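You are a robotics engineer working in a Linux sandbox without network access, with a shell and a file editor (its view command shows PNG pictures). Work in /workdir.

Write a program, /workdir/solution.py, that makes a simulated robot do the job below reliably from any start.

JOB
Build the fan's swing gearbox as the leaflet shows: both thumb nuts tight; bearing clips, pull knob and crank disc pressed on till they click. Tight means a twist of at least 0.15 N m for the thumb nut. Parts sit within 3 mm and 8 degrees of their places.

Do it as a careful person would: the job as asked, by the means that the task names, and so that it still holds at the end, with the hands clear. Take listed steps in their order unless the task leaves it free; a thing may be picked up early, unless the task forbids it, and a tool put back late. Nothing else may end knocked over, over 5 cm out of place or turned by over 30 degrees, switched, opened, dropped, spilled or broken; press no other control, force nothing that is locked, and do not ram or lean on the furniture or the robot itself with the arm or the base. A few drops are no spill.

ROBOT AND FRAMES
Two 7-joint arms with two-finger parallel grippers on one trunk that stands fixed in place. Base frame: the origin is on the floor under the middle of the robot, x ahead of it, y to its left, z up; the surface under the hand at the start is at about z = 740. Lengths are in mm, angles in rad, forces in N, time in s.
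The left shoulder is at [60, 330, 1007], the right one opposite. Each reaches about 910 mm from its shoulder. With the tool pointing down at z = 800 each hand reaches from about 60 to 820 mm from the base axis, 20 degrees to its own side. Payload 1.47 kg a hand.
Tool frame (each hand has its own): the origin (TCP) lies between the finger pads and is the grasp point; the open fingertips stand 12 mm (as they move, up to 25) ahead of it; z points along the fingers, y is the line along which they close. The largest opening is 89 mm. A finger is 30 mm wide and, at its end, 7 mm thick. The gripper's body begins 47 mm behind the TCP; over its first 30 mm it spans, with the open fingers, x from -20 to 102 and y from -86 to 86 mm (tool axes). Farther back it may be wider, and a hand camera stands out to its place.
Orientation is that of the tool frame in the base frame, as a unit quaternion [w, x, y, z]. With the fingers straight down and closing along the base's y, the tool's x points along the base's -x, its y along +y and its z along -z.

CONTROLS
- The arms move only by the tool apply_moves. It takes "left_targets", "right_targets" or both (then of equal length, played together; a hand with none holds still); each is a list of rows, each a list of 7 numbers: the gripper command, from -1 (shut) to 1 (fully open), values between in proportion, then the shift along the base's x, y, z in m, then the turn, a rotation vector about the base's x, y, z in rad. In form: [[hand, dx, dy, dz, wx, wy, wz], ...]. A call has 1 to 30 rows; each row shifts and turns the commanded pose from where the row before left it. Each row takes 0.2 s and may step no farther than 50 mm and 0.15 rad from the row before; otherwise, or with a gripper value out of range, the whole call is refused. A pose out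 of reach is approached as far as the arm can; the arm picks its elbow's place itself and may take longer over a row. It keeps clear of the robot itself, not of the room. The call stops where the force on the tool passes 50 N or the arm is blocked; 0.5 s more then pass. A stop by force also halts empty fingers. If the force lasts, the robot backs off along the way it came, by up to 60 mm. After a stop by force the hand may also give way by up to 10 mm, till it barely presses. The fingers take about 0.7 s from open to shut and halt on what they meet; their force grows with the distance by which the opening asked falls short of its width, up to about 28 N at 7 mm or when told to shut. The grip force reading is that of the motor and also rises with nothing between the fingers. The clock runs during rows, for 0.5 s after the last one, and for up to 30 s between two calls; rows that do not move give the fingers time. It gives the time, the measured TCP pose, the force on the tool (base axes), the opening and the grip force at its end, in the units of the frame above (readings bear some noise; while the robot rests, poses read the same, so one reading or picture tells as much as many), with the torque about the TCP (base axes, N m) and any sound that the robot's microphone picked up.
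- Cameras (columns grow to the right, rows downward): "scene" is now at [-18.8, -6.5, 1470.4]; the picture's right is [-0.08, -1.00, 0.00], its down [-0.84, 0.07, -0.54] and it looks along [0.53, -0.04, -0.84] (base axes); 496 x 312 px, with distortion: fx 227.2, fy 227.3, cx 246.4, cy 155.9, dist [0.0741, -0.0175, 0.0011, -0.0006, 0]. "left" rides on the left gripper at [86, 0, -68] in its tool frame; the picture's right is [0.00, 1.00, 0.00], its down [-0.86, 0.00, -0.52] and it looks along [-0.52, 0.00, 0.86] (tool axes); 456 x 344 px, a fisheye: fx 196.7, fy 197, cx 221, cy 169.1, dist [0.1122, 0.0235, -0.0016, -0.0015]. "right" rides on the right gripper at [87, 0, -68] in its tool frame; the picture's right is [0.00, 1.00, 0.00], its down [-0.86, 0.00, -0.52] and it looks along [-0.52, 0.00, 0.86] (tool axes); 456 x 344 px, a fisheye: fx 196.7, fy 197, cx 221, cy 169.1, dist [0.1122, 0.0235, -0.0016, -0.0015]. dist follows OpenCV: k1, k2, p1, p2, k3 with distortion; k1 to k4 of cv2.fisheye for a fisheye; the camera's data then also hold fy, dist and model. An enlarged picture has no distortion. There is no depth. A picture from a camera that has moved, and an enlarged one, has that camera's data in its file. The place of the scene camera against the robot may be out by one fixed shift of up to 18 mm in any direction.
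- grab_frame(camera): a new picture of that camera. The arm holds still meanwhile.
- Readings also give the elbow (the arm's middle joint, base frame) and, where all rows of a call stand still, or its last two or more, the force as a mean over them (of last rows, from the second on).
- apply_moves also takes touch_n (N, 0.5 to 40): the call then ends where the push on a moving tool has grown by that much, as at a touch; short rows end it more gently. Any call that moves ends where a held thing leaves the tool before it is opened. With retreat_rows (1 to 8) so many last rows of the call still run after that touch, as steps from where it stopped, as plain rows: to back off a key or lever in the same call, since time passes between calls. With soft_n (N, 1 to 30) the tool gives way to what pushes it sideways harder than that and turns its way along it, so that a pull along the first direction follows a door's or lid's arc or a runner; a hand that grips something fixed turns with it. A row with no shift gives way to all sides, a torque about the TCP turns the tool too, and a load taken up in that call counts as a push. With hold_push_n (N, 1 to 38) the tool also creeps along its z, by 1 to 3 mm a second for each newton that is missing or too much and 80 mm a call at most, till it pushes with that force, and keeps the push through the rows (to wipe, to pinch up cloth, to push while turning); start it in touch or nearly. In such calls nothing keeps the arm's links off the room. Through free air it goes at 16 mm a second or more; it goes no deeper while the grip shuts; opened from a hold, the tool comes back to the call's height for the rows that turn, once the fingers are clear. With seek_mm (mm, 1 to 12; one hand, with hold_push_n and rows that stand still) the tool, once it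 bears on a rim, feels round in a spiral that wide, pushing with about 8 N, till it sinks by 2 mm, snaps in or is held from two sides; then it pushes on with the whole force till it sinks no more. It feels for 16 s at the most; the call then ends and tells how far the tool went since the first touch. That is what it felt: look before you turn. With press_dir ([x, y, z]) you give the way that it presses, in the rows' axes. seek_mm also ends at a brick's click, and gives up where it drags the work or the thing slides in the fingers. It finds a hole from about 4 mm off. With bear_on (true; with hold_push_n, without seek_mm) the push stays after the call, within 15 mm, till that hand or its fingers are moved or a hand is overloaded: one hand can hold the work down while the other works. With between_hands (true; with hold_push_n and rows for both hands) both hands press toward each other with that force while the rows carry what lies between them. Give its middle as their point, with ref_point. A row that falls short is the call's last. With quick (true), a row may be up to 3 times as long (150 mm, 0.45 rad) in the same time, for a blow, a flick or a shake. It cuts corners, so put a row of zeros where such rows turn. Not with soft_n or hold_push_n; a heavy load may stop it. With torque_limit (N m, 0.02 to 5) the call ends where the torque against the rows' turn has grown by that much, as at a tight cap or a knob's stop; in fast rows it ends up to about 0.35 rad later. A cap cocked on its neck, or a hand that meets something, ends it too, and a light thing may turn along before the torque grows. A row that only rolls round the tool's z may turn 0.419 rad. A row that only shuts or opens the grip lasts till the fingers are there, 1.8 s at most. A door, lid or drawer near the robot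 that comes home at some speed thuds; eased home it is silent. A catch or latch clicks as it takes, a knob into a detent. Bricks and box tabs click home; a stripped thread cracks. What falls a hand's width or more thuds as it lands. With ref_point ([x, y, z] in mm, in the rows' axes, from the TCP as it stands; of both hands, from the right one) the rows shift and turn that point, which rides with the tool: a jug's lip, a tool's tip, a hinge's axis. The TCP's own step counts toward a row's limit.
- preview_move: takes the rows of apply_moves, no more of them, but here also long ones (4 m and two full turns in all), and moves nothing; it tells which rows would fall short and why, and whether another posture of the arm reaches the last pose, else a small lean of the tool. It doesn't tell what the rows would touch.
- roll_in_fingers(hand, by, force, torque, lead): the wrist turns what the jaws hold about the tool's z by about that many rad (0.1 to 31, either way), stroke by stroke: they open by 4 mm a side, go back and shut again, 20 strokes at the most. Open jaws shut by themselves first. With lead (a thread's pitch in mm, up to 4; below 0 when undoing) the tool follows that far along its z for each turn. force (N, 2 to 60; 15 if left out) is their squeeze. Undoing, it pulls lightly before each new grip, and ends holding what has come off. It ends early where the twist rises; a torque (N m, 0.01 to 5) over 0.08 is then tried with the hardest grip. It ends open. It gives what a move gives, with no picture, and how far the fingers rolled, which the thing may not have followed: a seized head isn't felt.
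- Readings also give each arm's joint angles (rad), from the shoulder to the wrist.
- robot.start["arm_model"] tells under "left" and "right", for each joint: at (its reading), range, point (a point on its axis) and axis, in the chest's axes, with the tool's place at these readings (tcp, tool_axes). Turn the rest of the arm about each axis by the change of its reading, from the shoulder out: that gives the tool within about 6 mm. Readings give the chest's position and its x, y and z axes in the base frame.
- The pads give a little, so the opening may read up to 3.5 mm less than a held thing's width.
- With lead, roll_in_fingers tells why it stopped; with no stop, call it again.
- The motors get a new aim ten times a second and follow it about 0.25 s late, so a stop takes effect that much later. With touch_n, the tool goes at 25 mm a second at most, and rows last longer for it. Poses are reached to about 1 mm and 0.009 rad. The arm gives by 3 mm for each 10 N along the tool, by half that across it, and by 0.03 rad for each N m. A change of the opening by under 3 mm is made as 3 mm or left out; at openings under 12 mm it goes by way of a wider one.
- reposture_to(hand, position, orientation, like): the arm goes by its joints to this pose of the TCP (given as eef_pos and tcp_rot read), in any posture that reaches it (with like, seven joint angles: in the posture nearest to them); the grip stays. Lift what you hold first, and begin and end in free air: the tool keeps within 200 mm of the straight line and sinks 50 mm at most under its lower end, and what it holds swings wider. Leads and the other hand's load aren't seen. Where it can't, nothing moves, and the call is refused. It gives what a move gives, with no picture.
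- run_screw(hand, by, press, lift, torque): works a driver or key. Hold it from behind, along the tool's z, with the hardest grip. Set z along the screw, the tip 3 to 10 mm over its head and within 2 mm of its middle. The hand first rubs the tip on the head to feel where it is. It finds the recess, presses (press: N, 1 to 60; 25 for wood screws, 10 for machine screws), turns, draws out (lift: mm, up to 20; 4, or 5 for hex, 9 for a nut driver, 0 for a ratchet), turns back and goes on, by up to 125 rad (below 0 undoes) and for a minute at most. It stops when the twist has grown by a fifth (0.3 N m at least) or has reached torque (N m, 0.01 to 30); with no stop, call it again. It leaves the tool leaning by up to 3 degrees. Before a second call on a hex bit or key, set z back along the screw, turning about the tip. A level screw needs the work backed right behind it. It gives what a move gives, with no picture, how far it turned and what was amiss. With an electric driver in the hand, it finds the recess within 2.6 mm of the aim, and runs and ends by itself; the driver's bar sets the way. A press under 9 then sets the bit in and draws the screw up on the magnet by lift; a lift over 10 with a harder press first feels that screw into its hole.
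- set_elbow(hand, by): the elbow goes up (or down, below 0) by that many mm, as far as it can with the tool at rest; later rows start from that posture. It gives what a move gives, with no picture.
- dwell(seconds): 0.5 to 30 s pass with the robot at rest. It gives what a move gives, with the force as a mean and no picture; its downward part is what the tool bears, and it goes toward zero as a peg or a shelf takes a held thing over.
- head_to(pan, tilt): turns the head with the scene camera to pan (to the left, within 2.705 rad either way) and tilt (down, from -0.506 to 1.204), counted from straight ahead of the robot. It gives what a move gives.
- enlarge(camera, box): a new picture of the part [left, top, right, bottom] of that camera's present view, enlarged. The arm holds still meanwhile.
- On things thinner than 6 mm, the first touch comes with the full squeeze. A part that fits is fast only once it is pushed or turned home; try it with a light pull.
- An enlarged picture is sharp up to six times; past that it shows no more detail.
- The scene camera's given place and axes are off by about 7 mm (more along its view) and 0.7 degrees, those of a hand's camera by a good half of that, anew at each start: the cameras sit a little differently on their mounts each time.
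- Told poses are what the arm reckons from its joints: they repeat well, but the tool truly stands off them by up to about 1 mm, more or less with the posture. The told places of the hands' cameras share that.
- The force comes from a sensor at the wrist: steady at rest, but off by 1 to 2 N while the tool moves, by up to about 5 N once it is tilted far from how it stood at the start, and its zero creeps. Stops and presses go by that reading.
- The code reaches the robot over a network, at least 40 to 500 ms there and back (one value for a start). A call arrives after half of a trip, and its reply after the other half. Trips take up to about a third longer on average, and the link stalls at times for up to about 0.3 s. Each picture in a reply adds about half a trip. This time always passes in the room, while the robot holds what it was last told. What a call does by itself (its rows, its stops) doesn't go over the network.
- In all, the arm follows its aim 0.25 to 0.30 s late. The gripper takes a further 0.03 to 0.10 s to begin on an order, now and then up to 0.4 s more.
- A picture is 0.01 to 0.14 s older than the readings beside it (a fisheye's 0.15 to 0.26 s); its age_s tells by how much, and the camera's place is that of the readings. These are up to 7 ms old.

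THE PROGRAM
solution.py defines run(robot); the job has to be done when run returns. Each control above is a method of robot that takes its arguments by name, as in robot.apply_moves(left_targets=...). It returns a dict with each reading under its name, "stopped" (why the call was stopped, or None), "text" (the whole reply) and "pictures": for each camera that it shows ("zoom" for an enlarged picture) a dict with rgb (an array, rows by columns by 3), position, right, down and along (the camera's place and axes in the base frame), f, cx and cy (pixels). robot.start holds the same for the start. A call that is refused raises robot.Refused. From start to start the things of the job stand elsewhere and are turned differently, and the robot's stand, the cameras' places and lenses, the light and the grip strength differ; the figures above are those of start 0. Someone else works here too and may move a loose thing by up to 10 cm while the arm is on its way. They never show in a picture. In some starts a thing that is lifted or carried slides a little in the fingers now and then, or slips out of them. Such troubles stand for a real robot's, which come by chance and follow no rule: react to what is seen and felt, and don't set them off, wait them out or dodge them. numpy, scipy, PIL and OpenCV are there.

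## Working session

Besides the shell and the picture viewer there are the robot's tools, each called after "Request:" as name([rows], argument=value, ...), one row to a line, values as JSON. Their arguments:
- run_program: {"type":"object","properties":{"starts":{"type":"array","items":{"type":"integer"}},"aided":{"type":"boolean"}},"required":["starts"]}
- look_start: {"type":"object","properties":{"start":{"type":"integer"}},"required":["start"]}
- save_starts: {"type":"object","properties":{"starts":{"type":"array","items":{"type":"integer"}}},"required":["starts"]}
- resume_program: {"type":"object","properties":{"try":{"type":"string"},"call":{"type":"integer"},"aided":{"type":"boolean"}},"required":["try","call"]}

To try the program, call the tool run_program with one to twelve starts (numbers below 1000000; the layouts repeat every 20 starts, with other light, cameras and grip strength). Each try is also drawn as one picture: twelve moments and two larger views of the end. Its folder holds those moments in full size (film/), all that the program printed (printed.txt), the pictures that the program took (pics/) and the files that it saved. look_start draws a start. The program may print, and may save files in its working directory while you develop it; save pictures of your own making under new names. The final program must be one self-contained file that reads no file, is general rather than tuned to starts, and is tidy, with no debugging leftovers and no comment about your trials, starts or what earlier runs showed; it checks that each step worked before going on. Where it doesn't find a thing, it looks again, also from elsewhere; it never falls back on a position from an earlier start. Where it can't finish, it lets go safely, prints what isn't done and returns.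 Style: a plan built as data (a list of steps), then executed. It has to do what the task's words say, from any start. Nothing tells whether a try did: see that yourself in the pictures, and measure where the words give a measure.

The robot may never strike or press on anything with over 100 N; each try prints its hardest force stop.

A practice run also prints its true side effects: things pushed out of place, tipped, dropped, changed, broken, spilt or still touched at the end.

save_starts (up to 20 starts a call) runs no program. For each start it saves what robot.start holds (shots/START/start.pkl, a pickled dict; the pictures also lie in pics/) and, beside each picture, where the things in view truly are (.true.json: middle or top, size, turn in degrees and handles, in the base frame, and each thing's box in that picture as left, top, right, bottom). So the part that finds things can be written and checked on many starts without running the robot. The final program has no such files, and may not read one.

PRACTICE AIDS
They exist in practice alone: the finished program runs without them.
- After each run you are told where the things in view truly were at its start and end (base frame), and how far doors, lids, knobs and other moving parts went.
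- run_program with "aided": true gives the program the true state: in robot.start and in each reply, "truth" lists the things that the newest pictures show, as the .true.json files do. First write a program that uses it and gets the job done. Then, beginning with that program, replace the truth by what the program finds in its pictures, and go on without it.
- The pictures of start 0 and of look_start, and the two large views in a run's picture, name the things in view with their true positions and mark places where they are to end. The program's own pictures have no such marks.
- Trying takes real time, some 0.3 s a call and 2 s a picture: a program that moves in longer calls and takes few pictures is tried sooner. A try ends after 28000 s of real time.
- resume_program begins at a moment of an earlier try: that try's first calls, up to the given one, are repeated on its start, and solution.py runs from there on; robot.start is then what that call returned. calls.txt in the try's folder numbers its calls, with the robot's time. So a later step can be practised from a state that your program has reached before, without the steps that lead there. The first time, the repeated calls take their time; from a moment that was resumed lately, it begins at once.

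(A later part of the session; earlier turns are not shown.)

```bash
cd /workdir && cat src/j_fit.py
```

```text
# ---------------------------------------------------------------- fitting the parts

@dataclass(eq=False)
class Seat:
    """Where a part belongs in the case's frame.

    Counted up from there, the part meets its counterpart at mouth, is surely in it below catch, and stays at proud
    until it is pressed or screwed home; the fingers may have to let go of it drop above that. It goes in from play
    off, along the case and across it (0: from anywhere); on a firm counterpart it may be rubbed round rub times as
    far. It counts as seated within the tolerance and the skew.
    """
    kind: Kind
    place: tuple
    mouth: float
    catch: float
    proud: float = 0.0
    drop: float = 0.0
    yaw: float = 0.0
    play: tuple = (1.6, 1.6)
    rub: float = 0.0
    tolerance: float = 2.5
    skew: float = 7 * DEG

    def pose(self, height):
        return shift(np.array(self.place) + Z * height) @ turn(Z * self.yaw)


class Fitter(Scout):
    """Carries out the steps of the job."""

    def __init__(self, robot):
        super().__init__(robot)
        self.failed_picks = []
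        self.early_touches = 0
        self.unchecked = None

    def fit(self, seat):
        """Puts a part in its seat, by way of a free spot on the board if it has to be turned over first."""
        bench = self.bench
        for _ in range(6):
            if self.hand.load:
                self.insert(seat)
            if self.unchecked is seat:
                self.measure(seat)
            if seat in bench.fitted:
                return
            thing = self.find(seat.kind)
            if self.sits(thing, seat):
                bench.forget(thing)
                bench.record(seat, thing)
                return
            grasp = choose_grasp(bench, self.hands, thing, self.seat_goals(seat), self.failed_picks)
            detour = Grasp()
            if grasp.cost > 7:
                detour = choose_grasp(bench, self.hands, thing, resting_goals(bench, seat.kind, thing.middle),
                                      self.failed_picks, grasp.cost - 4 * bool(grasp.hand))
            if detour.hand:
                self.pick(thing, detour)
                self.set_down()
            elif grasp.hand:
                self.pick(thing, grasp)
            else:
                self.dislodge(thing)
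                raise Setback(f"the {seat.kind.name} could not be gripped where it lay")
        raise Setback(f"the {seat.kind.name} does not come to lie so that it can be fitted")

    def seated(self, seat, height=0.0):
        """A seat's part as it would be at a height over its place."""
        return Thing(seat.kind, self.bench.gearbox.pose @ seat.pose(height))

    def seat_goals(self, seat):
        poses = seat.kind.equivalents(self.seated(seat, seat.proud + seat.drop).pose)
        return poses, np.zeros(len(poses))

    def sits(self, thing, seat):
        """Whether a part is in a seat, pressed or screwed home or not."""
        home = self.seated(seat)
        miss, slack = thing.middle - home.middle, seat.tolerance + 0.7
        return (norm(miss[:2]) < seat.tolerance and -slack < miss[2] < seat.proud + slack
                and seat.kind.misfit(thing.pose, home.pose) < seat.skew)

    def pick(self, thing, grasp):
        hand = grasp.hand
        self.use(hand)
        hand.open_to(grasp.opening)
        thing.pose = grasp.part
        tool = thing.pose @ grasp.hold
        self.failed_picks.append(tool)
        self.spot(thing, thing.middle, tool)
        way_out = unit(Z - tool[:3, 1] * tool[2, 1])
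        tips = carry(tool, finger_shape(grasp.opening).points)[:, 2].min()
        over = shift(way_out * (thing.points[:, 2].max() + 4 - tips))
        self.lower_to(over @ thing.pose @ grasp.hold)
        self.glance(thing)
        self.bench.forget(thing)
        tool = thing.pose @ grasp.hold
        if hand.feel_to(tool):
            if gap_between(hand.pose, tool) > 2:
                raise Setback(f"the fingers met something on their way to the {thing.kind.name}")
            hand.follow([shift(Z * 1.2) @ hand.aim])
        hand.open_to(max(grasp.width - 7, 0))
        if not -3.5 < hand.opening - grasp.width < 1.5:
            hand.open_to(grasp.opening)
            raise Setback(f"the fingers did not shut on the {thing.kind.name}")
        hand.load = Thing(thing.kind, inverse(grasp.hold))
        hand.load = hand.load.moved(shift((carry(inverse(hand.pose), thing.middle) - hand.load.middle) * [1, 0, 1]))
        hand.follow(line(hand.aim, shift(way_out * 15) @ hand.aim, 4))
        self.rise()
        self.check_load()
        self.failed_picks.pop()

    def dislodge(self, thing):
        """Gives a light push to a part that the fingers cannot get round."""
        self.last_place = thing.middle
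        self.bench.forget(thing)
        hand, start, end = choose_push(self.bench, self.hands, thing)
        self.use(hand)
        hand.open_to(0)
        self.lower_to(start)
        hand.feel_to(end, stride=2)
        hand.follow(line(hand.aim, start, 4))
        self.rise()

    def lower_to(self, tool):
        """Goes over a pose and comes down to it by feel."""
        self.travel(self.raised(tool))
        if gap_between(self.hand.aim, tool) > 0.1 and self.hand.feel_to(tool, stride=5):
            raise Setback("something is in the way of the hand")

    def check_load(self):
        """Measures how the part lies in the fingers, where it may have slid."""
        hand = self.hand
        held = hand.load.moved(hand.pose)
        view = hand.look(held.middle, 2 * held.kind.shape.reach + 25, self.bench.near(held.middle, 45))
        seen = in_fingers(held, view, hand.pose @ shift(Z * (tip_reach(hand.opening) - 5)))
        hand.load = seen.moved(inverse(hand.pose))

    def release(self):
        hand = self.hand
        self.last_place = hand.load.moved(hand.pose).middle
        hand.load = None
        hand.open_to(hand.opening + RELEASE_GAP)
        hand.follow(line(hand.aim, shift(Z * 10) @ hand.aim, 5))
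        self.rise()

    def set_down(self):
        """Puts the held part on a free spot of the board, upright if it can, and looks how it has come to lie.

        A part that touches down too early time and again is taken to have slid in the fingers.
        """
        hand, kind = self.hand, self.hand.load.kind
        goal = choose_goal(self.bench, hand, resting_goals(self.bench, kind, hand.pose[:3, 3]))
        self.last_place = goal[:3, 3]
        self.lower_to(shift(Z * 25) @ goal @ inverse(hand.load.pose))
        self.check_load()
        hand.feel_to(shift(-Z * 3) @ goal @ inverse(hand.load.pose), touch=2, stride=2)
        if hand.load.moved(hand.pose).lowest > BOARD_Z + 5.5 + 9 * self.early_touches:
            self.early_touches += 1
            raise Setback(f"something lies where the {kind.name} was to be put down")
        self.early_touches = 0
        self.release()
        self.inspect(self.last_place, kind)

    def insert(self, seat):
        """Brings the held part over its seat and lowers it by feel, trying round about if it meets the rim."""
        hand, gearbox = self.hand, self.bench.gearbox
        goal = choose_goal(self.bench, hand, self.seat_goals(seat))
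        home = shift(-Z * (seat.proud + seat.drop)) @ inverse(gearbox.pose) @ goal

        def tool(height):
            return gearbox.pose @ shift(Z * height) @ home @ inverse(hand.load.pose)

        def height():
            return hand.pose[2, 3] - tool(0)[2, 3]
        self.spot(gearbox, carry(gearbox.pose, seat.place), tool(0))
        self.travel(self.raised(tool(seat.mouth + 5)))
        self.check_load()
        self.lower_to(tool(seat.mouth + 5))
        self.glance(gearbox, strictness=1.7)
        self.check_load()
        lowest = seat.proud + seat.drop
        nudges = np.unique(grid((4, 4, 0), 1) * [*seat.play, 0], axis=0) @ gearbox.pose[:3, :3].T
        for nudge in map(shift, sorted(nudges, key=lambda way: norm(way) + 0.3 * abs(way @ hand.pose[:3, 1]))[:13]):
            clear = shift(Z * max(seat.mouth + 3.5 - height(), 0)) @ hand.aim
            hand.follow([clear] + line(clear, nudge @ tool(seat.mouth + 2.5), 5) + [nudge @ tool(seat.mouth + 2.5)])
            hand.feel_to(nudge @ tool(lowest - 2.5), stride=2.5)
            if seat.rub and height() > max(seat.mouth - 3, seat.catch):
                self.rub(seat)
                hand.feel_to(shift(Z * (lowest - 2.5 - height())) @ hand.aim, stride=2.5)
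            for twist, centring in ((0, 0), (0.05, 0.5), (-0.1, 1), (0.075, 0)):
                if lowest + 1.5 < height() < seat.mouth - 2.2:
                    axis = carry(hand.aim, hand.load.middle)
                    aside = (0.15 * hand.force + centring * (tool(0) - hand.aim)[:3, 3]) * [1, 1, 0]
                    eased = with_point_at(turn(Z * twist * (seat.kind.round_about is Z)), axis, axis + aside) @ hand.aim
                    hand.follow([shift(Z) @ eased] * 2)
                    hand.feel_to(shift(Z * (lowest - 1.5 - height())) @ eased, touch=5, stride=2.5)
            if height() < seat.catch:
                self.bench.record(seat, self.seated(seat, seat.proud))
                self.unchecked = seat
                return self.release()
        raise Setback(f"the {seat.kind.name} does not go into its seat")

    def rub(self, seat):
        """Moves the load round on the rim that it has met, bearing down lightly."""
        hand = self.hand
        angles = np.linspace(0.3, 4 * np.pi, 44)
        ways = np.c_[np.cos(angles), np.sin(angles), 0 * angles] * ramp(angles, -2, 7)[:, None] * [*seat.play, 0]
        ways = seat.rub * ways @ self.bench.gearbox.pose[:3, :3].T
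        pressed = shift(-Z * 1.5) @ hand.aim
        hand.follow([pressed] + [shift(way) @ pressed for way in ways] + [pressed])

    def measure(self, seat):
        """Looks whether a part is in its seat, and records how it sits there."""
        bench = self.bench
        self.unchecked = seat
        self.last_place = self.seated(seat).middle
        views = self.views_of(self.last_place, 190 if seat.kind is COVER else 110, (150, 180), ([50, 120],))
        guesses = []
        for part in (None, self.seated(seat)):
            bench.record(seat, part)
            guesses.append(track(bench.gearbox, views, 6, (1, 1, 0.1, 0, 0, 0.03)))
        gearbox = max(guesses, key=lambda guess: evidence(guess, views)[0])
        if not borne_out(gearbox, views, 0.75):
            raise Setback("the gearbox is not where it was")
        bench.gearbox.pose = gearbox.pose
        bench.record(seat, None)
        self.unchecked = None
        for view in views:
            view.screens.append(bench.gearbox)
        fits = [refine(self.seated(seat, height), views, [0.5, 0.5, 1, 0.03, 0.03, 0.05], 2)
                for height in np.arange(0, seat.proud + 1, 2)]
        seen = turned_to_pin(max(fits, key=lambda fit: evidence(fit, views)[0]), views)
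        edges, colour, _ = evidence(seen, views)
        coloured = seat.kind.colour not in ("grey", "white", "black")
        if not self.sits(seen, seat) or edges < 0.3 or (coloured and colour < 0.3):
            raise Setback(f"the {seat.kind.name} is not in its seat")
        bench.record(seat, seen)

    def height_in(self, seat):
        """How far a fitted part was last seen to be over its final place."""
        return self.bench.fitted[seat].pose[2, 3] - seat.place[2]

    def reach_over(self, seat, tips, opening):
        """Brings the fingertips, pointing down, to a height over a seat."""
        bench, balls = self.bench, hand_balls(opening)
        hold = shift(Z * (tips + tip_reach(opening))) @ attitude(0)
        targets = bench.gearbox.pose @ seat.pose(0) @ SPINS, np.zeros(len(SPINS))
        rated = []
        for hand in self.hands:
            change = np.array([hand is not self.hand], float)
            rated.append((*rate_holds(bench, hand, targets, hold[None], change, balls, COST_LIMIT, 0), hand))
        cost, poses, hand = min(rated, key=lambda choice: choice[0][0])
        if cost[0] > COST_LIMIT:
            raise Setback(f"no hand gets at the {seat.kind.name}")
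        local = inverse(bench.gearbox.pose) @ poses[0] @ hold
        self.use(hand)
        hand.open_to(opening)
        self.spot(bench.gearbox, carry(bench.gearbox.pose, seat.place), bench.gearbox.pose @ local)
        self.travel(self.raised(bench.gearbox.pose @ local))
        self.glance(bench.gearbox)
        self.lower_to(bench.gearbox.pose @ local)

    def clicked(self):
        return any("snap" in sound for sound in self.sounds)

    def press(self, seat, face, opening=0.0):
        """Presses a part home with the fingertips on its face, harder and harder till it clicks."""
        self.fit(seat)
        if not self.clicked():
            self.reach_over(seat, face + seat.proud + 4, opening)
            hand = self.hand
            at_rest = hand.force
            if hand.feel_to(shift(-Z * 8) @ hand.aim, stride=2):
                touching = hand.aim
                for wanted in (10, 17, 24, 30, 36, 40, 42, 42):
                    hand.follow([shift((hand.force - at_rest - Z * wanted) * [0.15, 0.15, 0.3]) @ hand.aim] * 3)
                    if self.clicked() or hand.pose[2, 3] < touching[2, 3] - 5:
                        break
                hand.follow(line(hand.aim, touching, 6) + [shift(Z * 4) @ touching])
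            self.rise()
        if not self.clicked():
            self.bench.record(seat, None)
            raise Setback(f"the {seat.kind.name} did not click")
        self.bench.record(seat, self.seated(seat))
        self.sounds.clear()

    def screw_down(self, seat):
        """Spins a nut down its stud, to a little short of the cover."""
        self.fit(seat)
        height = self.height_in(seat)
        if height > 2.7:
            self.reach_over(seat, height + 3, 31)
            for _ in range(2):
                if self.hand.spin(np.pi * min(height - 0.8, 5.6) / NUT_PITCH, NUT_PITCH):
                    break
            self.rise()
            self.measure(seat)
        if self.height_in(seat) > 2.7:
            raise Setback(f"the {seat.kind.name} is not down yet")

    def tighten(self, seat):
        """Turns a nut on, slowly lest the case turn along, till it bears more than the twist that counts as tight."""
        self.screw_down(seat)
        self.reach_over(seat, 4, 31)
        tight_strokes = 0
        for _ in range(12):
            twist = self.hand.wring(WELL_TIGHT)
            tight_strokes += twist > TIGHT
            if twist > WELL_TIGHT or tight_strokes == 3:
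                break
        self.rise()
        self.measure(seat)
        if not tight_strokes:
            raise Setback(f"the {seat.kind.name} is not tight yet")

    def recover(self):
        """After a setback: gets the hand free, looks at what has changed, and puts down a badly held part."""
        hand, gearbox = self.hand, self.bench.gearbox
        before = gearbox.pose
        if hand.slipped:
            self.last_place, hand.slipped = np.r_[carry(hand.pose, hand.slipped.middle)[:2], BOARD_Z + 15], None
        self.rise()
        if self.last_place is not None:
            self.review(self.last_place)
        if gap_between(before, gearbox.pose) < 3:
            self.bench.record(self.unchecked, None)
            self.unchecked = None
            if hand.load:
                self.set_down()

    def stand_clear(self):
        """Puts down whatever is still held, and parks the working hand."""
        for _ in range(3):
            with self.trying("stand clear"):
                if self.hand.load:
                    self.rise()
                    self.set_down()
                return self.travel(self.hand.parking)
```

```bash
cd /workdir && cat src/y_plan.py src/z_run.py src/g_bench.py
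```

```text
# ---------------------------------------------------------------- the job

WORM_SEAT = Seat(WORM, (WORM_X, 0, 13.6), mouth=8.2, catch=6.9, drop=5.5, rub=1.2)
CLIP_SEATS = [Seat(CLIP, (WORM_X, y, 14.25), mouth=4.5, catch=2.9, proud=1, yaw=90 * DEG,
                   play=(0.5, 0), rub=4, tolerance=1.4) for y in (BEARING_Y, -BEARING_Y)]
AXLE_SEATS = [Seat(kind, (x, 0, 2), mouth=7.7, catch=2.2, rub=1.2)
              for kind, x in ((BRASS_AXLE, IDLER_X), (STEEL_AXLE, CLUTCH_X), (STEEL_AXLE, CRANK_X))]
WHEEL_SEAT = Seat(WHEEL, (CLUTCH_X, 0, 9.67), mouth=46.3, catch=40, drop=4)
DOUBLE_GEAR_SEAT = Seat(DOUBLE_GEAR, (IDLER_X, 0, 9.67), mouth=26.3, catch=20)
SPACER_SEAT = Seat(SPACER, (CRANK_X, 0, 9.67), mouth=46.3, catch=40)
RED_GEAR_SEAT = Seat(RED_GEAR, (CRANK_X, 0, 26.5), mouth=29.5, catch=23)
SLEEVE_SEAT = Seat(SLEEVE, (CLUTCH_X, 0, 26.67), mouth=29.3, catch=23)
COVER_SEAT = Seat(COVER, (0, 0, 14), mouth=19.3, catch=13, rub=2.3)
NUT_SEATS = [Seat(NUT, (x, 0, 40.7), mouth=12.3, catch=9.4, proud=6.5, rub=1.2) for x in (-STUD_X, STUD_X)]
KNOB_SEAT = Seat(KNOB, (CLUTCH_X, 0, 41), mouth=15, catch=9, proud=1, rub=1.2)
CRANK_SEAT = Seat(CRANK, (CRANK_X, 0, 41), mouth=15, catch=9, proud=1, rub=1.2, skew=4.5 * DEG)


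@dataclass
class Step:
    words: str
    action: callable
    arguments: tuple


PLAN = [
    Step("lay the worm in its bearings", Fitter.fit, (WORM_SEAT,)),
    Step("put on the first bearing clip", Fitter.fit, (CLIP_SEATS[0],)),
    Step("press the first bearing clip home", Fitter.press, (CLIP_SEATS[0], 11.8)),
    Step("put on the second bearing clip", Fitter.fit, (CLIP_SEATS[1],)),
    Step("press the second bearing clip home", Fitter.press, (CLIP_SEATS[1], 11.8)),
    Step("put in the brass axle", Fitter.fit, (AXLE_SEATS[0],)),
    Step("put in the first steel axle", Fitter.fit, (AXLE_SEATS[1],)),
    Step("put in the second steel axle", Fitter.fit, (AXLE_SEATS[2],)),
    Step("put on the worm wheel", Fitter.fit, (WHEEL_SEAT,)),
    Step("put on the double gear", Fitter.fit, (DOUBLE_GEAR_SEAT,)),
    Step("put on the spacer", Fitter.fit, (SPACER_SEAT,)),
    Step("put on the red gear", Fitter.fit, (RED_GEAR_SEAT,)),
    Step("put on the clutch sleeve", Fitter.fit, (SLEEVE_SEAT,)),
    Step("put on the cover", Fitter.fit, (COVER_SEAT,)),
    Step("put on the first thumb nut", Fitter.fit, (NUT_SEATS[0],)),
    Step("tighten the first thumb nut", Fitter.tighten, (NUT_SEATS[0],)),
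    Step("put on the second thumb nut", Fitter.fit, (NUT_SEATS[1],)),
    Step("tighten the second thumb nut", Fitter.tighten, (NUT_SEATS[1],)),
    Step("put on the pull knob", Fitter.fit, (KNOB_SEAT,)),
    Step("press the pull knob home", Fitter.press, (KNOB_SEAT, 28.9)),
    Step("put on the crank disc", Fitter.fit, (CRANK_SEAT,)),
    Step("press the crank disc home", Fitter.press, (CRANK_SEAT, 9.8, 13)),
]


def carry_out(fitter, step, attempts=8):
    for attempt in range(attempts):
        if attempt:
            with fitter.trying("make a fresh start"):
                fitter.recover()
        with fitter.trying(step.words):
            return step.action(fitter, *step.arguments)
    raise CannotFinish(f"{attempts} attempts to {step.words} failed")


def run(robot):
    fitter = Fitter(robot)
    to_do = list(PLAN)
    try:
        fitter.get_ready()
        while to_do:
            carry_out(fitter, to_do[0])
            to_do.pop(0)
    except Exception as trouble:
        print(f"Stopped: {trouble}. Not done: {'; '.join(step.words for step in to_do)}.")
    if fitter.bench:
        fitter.stand_clear()
# ---------------------------------------------------------------- what is known of the table

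class Bench:
    """Where everything was last seen. The fitted parts are kept by seat, in the case's frame."""

    def __init__(self, board, leaflet, case):
        self.board = board
        self.leaflet = leaflet
        self.gearbox = case
        self.fitted = {}
        self.loose = []

    @property
    def fixtures(self):
        return Thing(FIXTURES, self.board.pose)

    def standing(self, without=None):
        """The things on the board."""
        return [thing for thing in [self.fixtures, self.gearbox] + self.loose if thing is not without]

    def near(self, place, radius, without=None):
        return [thing for thing in self.standing(without) if thing.distance(place[None], radius)[0] < radius]

    def forget(self, thing):
        self.loose = [other for other in self.loose if other is not thing]

    def has_room(self, thing):
        """Whether a part can be where it seems to be, with all else that is known."""
        off_board = (np.abs(carry(inverse(self.board.pose), thing.middle)[:2]) > BOARD_HALF + 9).any()
        if thing.lowest < TABLE_Z - 3 or (off_board and thing.lowest > TABLE_Z + 4):
            return False
        core = carry(thing.pose, thing.kind.shape.core)
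        if self.gearbox.hides(core[::17], thing.middle + 500 * Z).mean() > 0.6:
            return False
        return all((other.distance(core, 0) < 0).mean() < 0.4 for other in self.standing(thing) + [self.board])

    def tallest(self):
        return max(BOARD_Z + 56, self.gearbox.points[:, 2].max())

    def on_gearbox(self, kind, place):
        """Whether a part at about a place may be lying on the gearbox."""
        return self.gearbox in self.near(np.r_[place[:2], BOARD_Z + 2], 50 if kind is COVER else 8)

    def on_table(self, points):
        """Which points lie where a loose part can: on the board, or on the table round it."""
        x, y, _ = np.moveaxis(carry(inverse(self.board.pose), points), -1, 0)
        behind, along, _ = np.moveaxis(carry(inverse(self.leaflet.pose), points), -1, 0)
        return (x > -202) & (x < 300) & (y > -407) & (y < 475) & ((behind < -8) | (np.abs(along) > 225))

    def slopes(self, kind, place):
        """The turns by which a part at a place may be tipped: across the board's edge, or, the cover, on the axles."""
        local = carry(inverse(self.board.pose), place)
        outward = [self.board.pose[:3, k] * np.sign(local[k])
                   for k in (0, 1) if abs(abs(local[k]) - BOARD_HALF[k]) < 25 and kind is not COVER]
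        if kind is COVER and self.on_gearbox(kind, place):
            outward = [self.gearbox.pose[:3, 1], -self.gearbox.pose[:3, 1]]
        return [turn(np.cross(Z, out) * angle * DEG) for out in outward for angle in (16, 25, 35, 46)]

    def known_parts(self):
        """The loose parts, and the fitted ones that might be taken for loose ones."""
        return self.loose + [part.moved(self.gearbox.pose) for part in self.fitted.values() if part.kind is not COVER]

    def record(self, seat, part):
        """Notes the part that sits in a seat, or None, and so what the gearbox looks like."""
        self.fitted.pop(seat, None)
        if part:
            self.fitted[seat] = part.moved(inverse(self.gearbox.pose))
        solids = list(CASE.shape.solids)
        for thing in self.fitted.values():
            for solid in map(copy.copy, thing.kind.shape.solids):
                solid.pose = thing.pose @ solid.pose
                solids.append(solid)
        self.gearbox.kind = replace(CASE, name="gearbox", shape=Shape(*solids))

    def clearance(self, balls, poses, without=None, limit=4.0):
        """For each pose of a set of balls, how far they stay from everything, counted up to the limit."""
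        poses = np.reshape(poses, (-1, 4, 4))
        least = np.full(len(poses), float(limit))
        points = balls[balls[:, 3] == 0]
        for group in (points[::11], balls[balls[:, 3] > 0], points):
            free = least > 0
            if not len(group) or not free.any():
                continue
            centres = group[:, :3] @ np.swapaxes(poses[free, :3, :3], 1, 2) + poses[free, None, :3, 3]
            far = limit + group[:, 3].max()
            heights = centres[..., 2] - TABLE_Z
            berth = np.interp(heights, (0, 250, 300), (7, 37, 20))
            gaps = np.minimum(heights, self.leaflet.distance(centres, far + 37) - berth)
            low = centres[..., 2] - group[:, 3] < self.tallest() + limit
            if low.any():
                lows = centres[low]
                middle, radius = (lows.min(0) + lows.max(0)) / 2, norm(np.ptp(lows, axis=0)) / 2 + far
                things = [self.board] + self.near(middle, radius, without)
                gaps[low] = np.min([gaps[low]] + [thing.distance(lows, far) for thing in things], 0)
            least[free] = np.minimum(least[free], (gaps - group[:, 3]).min(-1))
        return least

    def free_spots(self, place, room):
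        """Three places on the board with about so much room round them, and not far from a place."""
        spots = carry(self.board.pose, grid((120, 340, 0), 20))
        gaps = np.min([thing.distance(spots + Z * 3, room) for thing in self.standing()], 0)
        border = (BOARD_HALF - np.abs(carry(inverse(self.board.pose), spots)[:, :2])).min(1)
        chosen = []
        for spot in spots[np.argsort(norm(spots - place) / 12 - np.minimum(gaps, border))]:
            if all(norm(spot - other) > 100 for other in chosen):
                chosen.append(spot)
        return chosen[:3]


def on_board(pose):
    """A pose set level, at the height of the board's top."""
    return shift([*pose[:2, 3], BOARD_Z]) @ turn(Z * heading(pose[:3, 0]))


def overview(robot):
    """The board, the leaflet and the case as the scene camera shows them."""
    camera = Camera(robot, "scene")
    for pan, tilt in ((0, 0.9), (0, 1.15), (0.35, 0.8), (-0.35, 0.8)):
        robot.head_to(pan=pan, tilt=tilt)
        pose = camera_pose(robot.grab_frame(camera="scene")["pictures"]["scene"])
        view = camera.look(pose, carry(pose, Z * 900), 1500)
        blue = cv2.morphologyEx((view.map(likeness, "blue") > 0.3).astype(np.uint8), cv2.MORPH_OPEN, np.ones((3, 3)))
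        patches = cv2.findContours(blue, cv2.RETR_EXTERNAL, cv2.CHAIN_APPROX_SIMPLE)[0]
        if not patches:
            continue
        rim = view.on_level(max(patches, key=cv2.contourArea)[:, 0], BOARD_Z)
        middle = np.r_[cv2.minAreaRect(rim[:, :2].astype(np.float32))[0], BOARD_Z]
        camera.balance(view)
        view = camera.look(pose, middle + [90, 0, 60], 950)
        board = loose_fit(Thing(BOARD, shift(middle)), view, np.arange(-15, 16, 3) * DEG, 40, 5.0)
        leaflet = leaflet_behind(board, view)
        if evidence(board, [view])[0] < 0.3 or evidence(leaflet, [view])[0] < 0.6:
            continue
        for y in (0, -200, 200):
            case = Thing(CASE, board.pose @ shift(Y * y))
            view = camera.look(pose, case.middle, 400)
            case = level_fit(case, view, np.arange(0, 360, 5) * DEG, 130, 2.0)
            if borne_out(case, [view]):
                level = on_board(board.pose) @ inverse(board.pose)
                return Bench(board.moved(level), leaflet.moved(level), case.moved(level))
    raise CannotFinish("the board, the leaflet and the gear case are not all in sight")


def leaflet_behind(board, view):
    """The best fit of the leaflet standing on the table behind the board."""
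    feet = grid((70, 140, 0), 70) + [250, 0, TABLE_Z - BOARD_Z]
    fits = [level_fit(Thing(LEAFLET, board.pose @ shift(foot)), view, np.arange(-24, 25, 2) * DEG, 40, 5.0)
            for foot in feet]
    return max(fits, key=lambda fit: merit(fit, [view]))


def level_fit(thing, view, yaws, radius, grain):
    """A thing found in a view after a slide and a turn on the surface that it stands on."""
    for _ in range(2):
        offsets = grid((radius, radius, 0), grain / 2) @ thing.pose[:3, :3].T
        thing = search(thing.kind, [view], [thing.pose @ turn(Z * yaw) for yaw in yaws], offsets, grain)[0][1]
        radius = 5 * grain
    return refine(thing, [view], [5, 5, 0, 0, 0, 0.1], 2 * grain, thing.pose)


def loose_fit(thing, view, yaws, radius, grain):
    """A thing as it appears to a camera whose place is known only roughly."""
    ray = unit(thing.middle - view.eye)
    depths = np.linspace(-0.8, 0.8, 11) * radius
    for coarseness in (2.5, 1):
        poses = [shift(ray * depth) @ thing.pose @ turn(Z * yaw) for depth in depths for yaw in yaws]
        offsets = grid((radius, radius, 0), coarseness * grain / 2) @ view.pose[:3, :3].T
        ranked = search(thing.kind, [view], poses, offsets, coarseness * grain)
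        thing, radius, yaws, depths = ranked[0][1], 4 * grain, np.array([-1, 0, 1]) * DEG, depths[2:-2]
    spread = [5 * grain] * 3 + [0.02] * 3
    fits = [refine(start, [view], spread, 3 * grain) for _, start in ranked[:5]]
    return refine(max(fits, key=lambda fit: merit(fit, [view])), [view], spread, grain)


def hand_eye(views, cases):
    """The camera's correction and the case's pose that explain how the case appeared, and the misfit in pixels."""
    points = CASE.shape.points[::25]
    guess = on_board(cases[0].pose)
    spread = np.r_[[5] * 3, [0.01] * 3, 50, 50, 0.3, 0.002, 0.002, 0.5, [0.2] * 3 * len(views)]

    def unpack(values):
        rows = (values * spread).reshape(-1, 3)
        return shift(rows[0]) @ turn(rows[1]), guess @ shift(rows[2]) @ turn(rows[3]), rows[4:]

    def misses(values):
        correction, case, slips = unpack(values)
        found = [values]
        for view, seen, slip in zip(views, cases, slips):
            appears = view.pose @ inverse(view.pose @ correction) @ shift(slip) @ case
            found.append((view.project(carry(appears, points)) - view.project(carry(seen.pose, points))).ravel())
        return np.concatenate(found)
    solution = least_squares(misses, 0 * spread)
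    return *unpack(solution.x)[:2], solution.fun[len(spread):].std()


def uprights(view, pixels, free):
    """For each pixel, how far a thin thing seems to stand there: a steel axle on end mirrors the board's blue."""
    plain = cv2.medianBlur(np.minimum(view.rgb, 255).astype(np.uint8), 31).astype(np.float32) + 1
    odd = ramp(norm(view.rgb - plain) / norm(plain), 0.05, 0.2) * likeness(plain, "blue") * free
    feet = view.on_level(pixels, BOARD_Z)
    body = np.mean([sample(odd, view.project(feet + Z * height)) for height in range(3, 54, 6)], 0)
    top = sample(cv2.blur(odd * (1 - view.map(likeness, "blue")), (3, 3)), view.project(feet + Z * 54))
    return 0.25 * body ** 4 * top


def sightings(bench, kind, views):
    """Places where the views show something like a part that no known thing explains, the likeliest first."""
    found = []
    for view in views:
        pixels = np.dstack(np.meshgrid(*map(np.arange, view.size)))
        scale = view.scale(view.on_level(view.size / 2, BOARD_Z))
        known = sum(view.silhouette(thing) for thing in bench.standing() + [bench.leaflet] + view.screens[:1])
        free = (cv2.dilate(known, np.ones((int(5 * scale),) * 2)) == 0) & bench.on_table(view.on_level(pixels, TABLE_Z))
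        speck = np.ones((int(2.5 * scale),) * 2)
        patches = cv2.morphologyEx(view.map(likeness, kind.colour) * free, cv2.MORPH_OPEN, speck)
        signs = [(cv2.GaussianBlur(patches, (0, 0), 0.5 * kind.shape.reach * scale), 0.25 * kind.shape.reach + 2)]
        if kind is STEEL_AXLE:
            signs.append((uprights(view, pixels, free), 0))
        for strengths, height in signs:
            peaks = (strengths >= cv2.dilate(strengths, np.ones((15, 15)))) & (strengths > 0.06)
            found += zip(strengths[peaks], view.on_level(pixels[peaks], BOARD_Z + height))
    places = [carry(bench.board.pose, hole) for hole in RACK_HOLES if kind in (STEEL_AXLE, BRASS_AXLE)]
    for _, place in sorted(found, key=lambda pair: -pair[0]):
        if all(norm(place - other) > kind.shape.reach for other in places):
            places.append(place)
    return places
```

```bash
cd /workdir && sed -n 215,459p src/e_vision.py
```

```text
        return (0.2 + 0.7 / self.scale + 0.4 * self.soft)[:, None]


def evidence(thing, views):
    """The share of the thing's edges that the views show, that of its silhouette's colour, and the edges' length."""
    sums = np.array([0, 5.0, 0, 5.0])
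    for outline in (Outline(view, thing) for view in views):
        if len(outline.points):
            offsets, strengths, contrast = outline.edges(1.5)
            met = (strengths * np.exp(-0.5 * (offsets / outline.slack()) ** 2)).max(1)
            rim = outline.lengths * outline.outer
            sums += met @ outline.lengths, outline.lengths.sum(), contrast[:, offsets.shape[1] // 2] @ rim, rim.sum()
    return sums[0] / sums[1], sums[2] / sums[3], sums[1]


def refine(thing, views, spread, reach, axes=np.eye(4)):
    """The thing moved so that its outline lies on the edges found within reach (mm) of it.

    spread is how far it may be expected to shift along the three axes, and to turn about them.
    """
    frame = with_point_at(axes, 0 * X, thing.middle)
    local = inverse(frame) @ thing.pose
    moved = np.zeros(6)
    for span in sorted({reach, max(reach / 2, 1), 1}, reverse=True):
        rows = []
        for outline in (Outline(view, thing) for view in views):
            if len(outline.points):
                moves = outline.view.project(outline.points + 0.01 * frame[:3, :3].T[:, None]) - outline.pixels
                slopes = (moves * outline.normals).sum(2).T / (0.01 * outline.scale)
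                slopes = np.c_[slopes, np.cross(carry(inverse(frame), outline.points), slopes)] * spread
                offsets, strengths, contrast = outline.edges(span + 0.3)
                strengths[outline.outer] *= 0.4 + 2 * np.maximum(contrast[outline.outer], 0)
                rows.append((slopes, offsets, strengths, outline.slack(), outline.lengths[:, None]))
        step = np.zeros(6)
        for blur in span * np.geomspace(0.5, 0.1, 5):
            matrix, pull = np.eye(6), -moved
            for slopes, offsets, strengths, slack, lengths in rows:
                misses = offsets - (slopes @ step)[:, None]
                shares = strengths * np.exp(-0.5 * misses ** 2 / (blur ** 2 + 0.6 * slack ** 2))
                shares *= 0.5 * lengths / ((shares.sum(1, keepdims=True) + 0.2) * slack ** 2)
                matrix += slopes.T * shares.sum(1) @ slopes
                pull += slopes.T @ (shares * offsets).sum(1)
            step = np.linalg.solve(matrix, pull)
        moved += step
        frame = frame @ shift((step * spread)[:3]) @ turn((step * spread)[3:])
        thing = Thing(thing.kind, frame @ local)
    return thing


def stencil(outline, zoom):
    """Weights for the edge directions and the colour along an outline in its view shrunk by zoom, and their corner."""
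    pixels = outline.pixels * zoom
    corner = np.floor(pixels.min(0)) - 3
    weights = np.zeros((*(pixels.max(0) - corner + 4).astype(int)[::-1], 3), np.float32)

    def add(layers, side, values):
        columns, rows = np.round(pixels - corner + side * outline.normals).astype(int).T
        np.add.at(weights[..., layers], (rows, columns), values)
    add(slice(2), 0, doubled(outline.normals) * outline.lengths[:, None])
    add(2, -1.6, outline.lengths * outline.outer)
    add(2, 1.6, -outline.lengths * outline.outer)
    return weights, corner


def search(kind, views, poses, offsets, grain):
    """Scores each pose at the best of the offsets. Gives (score, thing) pairs, the best first."""
    middle = Thing(kind, poses[0]).middle
    layers = []
    for view in views:
        zoom = min(1.0, 1 / (grain * view.scale(middle)))
        shifts = np.round((view.project(middle + offsets) - view.project(middle)) * zoom).astype(int)
        layers.append((view, zoom, view.features(kind.colour, zoom), shifts.min(0), shifts - shifts.min(0)))
    found = []
    for pose in poses:
        total, length = np.zeros(len(offsets)), 20
        for view, zoom, features, first, shifts in layers:
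            outline = Outline(view, Thing(kind, pose))
            if len(outline.points):
                weights, corner = stencil(outline, zoom)
                size = (weights.shape[1::-1] + shifts.max(0)).tolist()
                window = cv2.warpAffine(features, np.c_[np.eye(2), -corner - first], size, flags=cv2.INTER_NEAREST)
                total += cv2.matchTemplate(window, weights, cv2.TM_CCORR)[shifts[:, 1], shifts[:, 0]]
                length += outline.lengths.sum()
        found.append((total.max() / length ** 0.5, Thing(kind, shift(offsets[total.argmax()]) @ pose)))
    return sorted(found, key=lambda pair: -pair[0])


@lru_cache(maxsize=None)
def stances(kind, leaning):
    """The ways a part can be turned when it lies flat, or, if leaning, at all."""
    slender = np.median(np.ptp(kind.shape.box, axis=0)) < 0.5 * kind.shape.reach
    spacing = (12 if slender else 26) * DEG if leaning else min(18 * DEG, 4.5 / kind.shape.reach ** 0.9)
    ups = list(kind.ups)
    if leaning:
        ups += list(unit(grid((3, 3, 3), 1) + 1e-3)) + list(carry(turn(Y * spacing), Z) @ SPINS[:, :3, :3])
    kept = np.zeros((0, 4, 4))
    for up, yaw in itertools.product(ups, np.linspace(0, 2 * np.pi, 2 * int(np.pi / spacing), endpoint=False)):
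        pose = turn(Z * yaw) @ swing(up, Z)
        if (kind.misfit(kept, pose) > 0.9 * spacing).all():
            kept = np.r_[kept, [pose]]
    return kept


def highest_scoring(pairs):
    return max(pairs, key=lambda pair: pair[0], default=(0, None))


def merit(thing, views):
    """How well the views bear a thing out: the more edges the better, where it is there at all."""
    edges, colour, length = evidence(thing, views)
    return (edges + 0.5 * colour - 0.4) * length ** 0.5


def borne_out(thing, views, strictness=1.0):
    edges, colour, length = evidence(thing, views)
    plain_by_edges = edges > 0.62 * strictness and edges * length > 5 * thing.kind.shape.reach
    return (length > max(1.3 * thing.kind.shape.reach, 22) and (colour > 0.25 * strictness or plain_by_edges)
            and edges + 0.5 * colour > thing.kind.least_clarity * strictness)


def explained(thing, views, others):
    """Whether a fit mostly covers what known things of its colour already account for."""
    twins = [other for other in others if other.kind.colour == thing.kind.colour]
    return all(np.count_nonzero(body * sum(map(view.silhouette, twins))) > 0.5 * body.sum()
               for view in views for body in [view.silhouette(thing)])


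def grounded(thing, views, give):
    """The thing fitted again, its foot on the board or the table if it is that low; give is how far it may tip."""
    ray = thing.middle - views[0].eye
    low = thing.afloat < 4.5
    start = thing.moved(shift(-ray / ray[2] * thing.afloat * low))
    return refine(start, views, [2, 2, 0.02 if low else 2, give, give, 0.1], 1 + 2 * thing.kind.grain)


def settled(thing, views):
    """The ways to take a fit, each with its likelihood: as leaning, and as lying flat if it nearly does."""
    up = max((thing.pose[:3, :3] @ same[:3, :3] @ up for same in thing.kind.symmetries for up in thing.kind.ups),
             key=lambda axis: axis[2])
    if angle_between(up, Z) * thing.kind.shape.reach > 2:
        yield 0.85 - 0.08 * (thing.kind.lean(thing.pose) > 100 * DEG), squared_up(grounded(thing, views, 0.1))
    if angle_between(up, Z) < 13 * DEG:
        flat = grounded(thing.turned(swing(up, Z)), views, 0)
        if not 0.5 < abs(flat.afloat) < 4:
            yield 1 - 0.05 * (flat.kind.lean(flat.pose) > 0.1) - 0.08 * (flat.afloat > 1), flat


def squared_up(thing):
    """A round part turned about its own axis so that its x or z axis points up as far as it can."""
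    axis = thing.kind.round_about
    if axis is None or abs(thing.pose[2, :3] @ axis) > 0.9999:
        return thing
    up = thing.pose[2, :3]
    return Thing(thing.kind, thing.pose @ turn(Z * heading(up) if axis[2] else Y * np.arctan2(up[0], up[2])))


def lookalikes(thing):
    """Poses in which a part looks much the same: tipped a little about its top or its lower half, or spun."""
    upmost = np.abs(thing.pose[2, :3]).argmax()
    up = thing.pose[:3, upmost] * np.sign(thing.pose[2, upmost])
    top, low = thing.middle + np.outer([0.5, -0.2], up) * np.ptp(thing.kind.shape.box[:, upmost])
    turns = [(way * angle, pivot) for way in SPINS[::3, :3, 0] for angle in (0.08, 0.2) for pivot in (top, low)]
    turns += [(up * angle, top) for angle in np.arange(0, 360, 8) * DEG if thing.kind.round_about is None]
    return [thing.moved(with_point_at(turn(vector), pivot, pivot)) for vector, pivot in turns]


def locate(kind, views, place, radius, highest, possible, slopes=()):
    """The best possible fit of a loose part near a place, with its score.

    highest is how high its foot may be, and slopes are turns by which it is likely to be tipped there.
    """
    best = {}

    def try_from(starts, reach=3 * kind.grain):
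        for start in starts:
            free = squared_up(refine(start, views, [3, 3, 3, 0.2, 0.2, 0.2], reach))
            for odds, fit in [*settled(free, views), *settled(start, views)]:
                sort = odds < 0.86, round(kind.lean(fit.pose) / (90 * DEG) - 0.15)
                if possible(fit):
                    best[sort] = highest_scoring([best.get(sort, (0, None)), (odds * merit(fit, views), fit)])
        return highest_scoring(best.values())

    small = kind.shape.reach < 40
    score, thing = 0, None
    level_stances = stances(kind, False)
    rounds = [level_stances, level_stances, stances(kind, True) if small else [],
              [slope @ stance for slope in slopes for stance in level_stances if small or stance[2, 2] > 0]]
    for number, turns in enumerate(filter(len, rounds)):
        centre, span = (thing.middle, radius / 2) if number == 1 and thing else (place, radius)
        offsets = grid((span, span, 9), 1.2 * kind.grain)
        for level in np.arange(TABLE_Z + 7, highest, 14):
            poses = [Thing(kind, stance).set_at(np.r_[centre[:2], level]).pose for stance in turns]
            ranked = [start for _, start in search(kind, views, poses, offsets, kind.grain)]
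            score, thing = try_from([*itertools.islice(filter(possible, ranked), 4)]
                                    + [start for start in ranked if start.pose[2, 2] > 0.7][:3])
    tried = []
    for sort in list(best) * 3 if small else ():
        if best[sort][0] > max(0.65 * score, 3) and best[sort][1] not in tried:
            tried.append(best[sort][1])
            score, thing = try_from(sorted(lookalikes(tried[-1]), key=lambda start: -merit(start, views))[:4], 1.5)
    return score, thing


def track(thing, views, radius, spread=(2, 2, 0, 0, 0, 0.1)):
    """A thing found again where it was or, if that fits clearly better, after a slide of up to radius."""
    stayed = refine(thing, views, spread, 2)
    grain = thing.kind.grain
    start = search(thing.kind, views, [thing.pose], grid((radius, radius, 0), grain / 1.5), grain)[0][1]
    if norm(start.middle - stayed.middle) < grain + 0.5:
        return stayed
    slid = refine(start, views, spread, 2.5 * grain)
    return slid if 0.82 * merit(slid, views) > merit(stayed, views) else stayed


def turned_to_pin(thing, views):
    """The crank disc turned to where the views show its pin, if that is clearly elsewhere; other parts as they are."""
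    if thing.kind is not CRANK:
        return thing
    poses = [thing.pose @ turn(Z * angle) for angle in np.arange(-60, 61) * DEG]
    scores = np.array([evidence(Thing(CRANK_PIN, pose), views)[0] for pose in poses])
    return Thing(CRANK, poses[scores.argmax()]) if scores.max() > max(scores[60] + 0.15, 0.42) else thing


def in_fingers(held, view, pads):
    """A held part fitted as it was or, if that fits clearly better, after a slide and a turn between the pads.

    One view cannot tell how far away a small part is, so the fit only moves it across the line of sight.
    """
    kind = held.kind
    view.emphasis = (0.15, 1)
    ray = (held.middle - view.eye) @ pads[:3, :3]
    axes = pads @ turn(Y * np.arctan2(ray[0], ray[2]))
    stayed = refine(held, [view], [0.5, 0.1, 0, 0, 0.002, 0], 1.5, axes)
    poses = [pads @ turn(Y * pitch) @ inverse(pads) @ held.pose for pitch in np.arange(-30, 31, 3) * DEG]
    poses = [held.pose] + [pose for pose in poses if kind.misfit(pose, held.pose) > DEG]
    offsets = np.outer(np.linspace(-1.5, 1.5, 7), pads[:3, 2])
    ranked = sorted((pair for slide in range(-3, 13, 3)
                     for pair in search(kind, [view], shift(pads[:3, 2] * slide) @ poses, offsets, kind.grain)),
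                    key=lambda pair: -pair[0])
    slid = [refine(start, [view], [1, 0.1, kind is COVER, 0, 0.05, 0], 1.5, axes) for _, start in ranked[:5]]
    best = max([stayed] + slid, key=lambda fit: evidence(fit, [view])[0] + 0.17 * (fit is stayed))
    view.emphasis = (1, 1)
    return turned_to_pin(best, [view])
```

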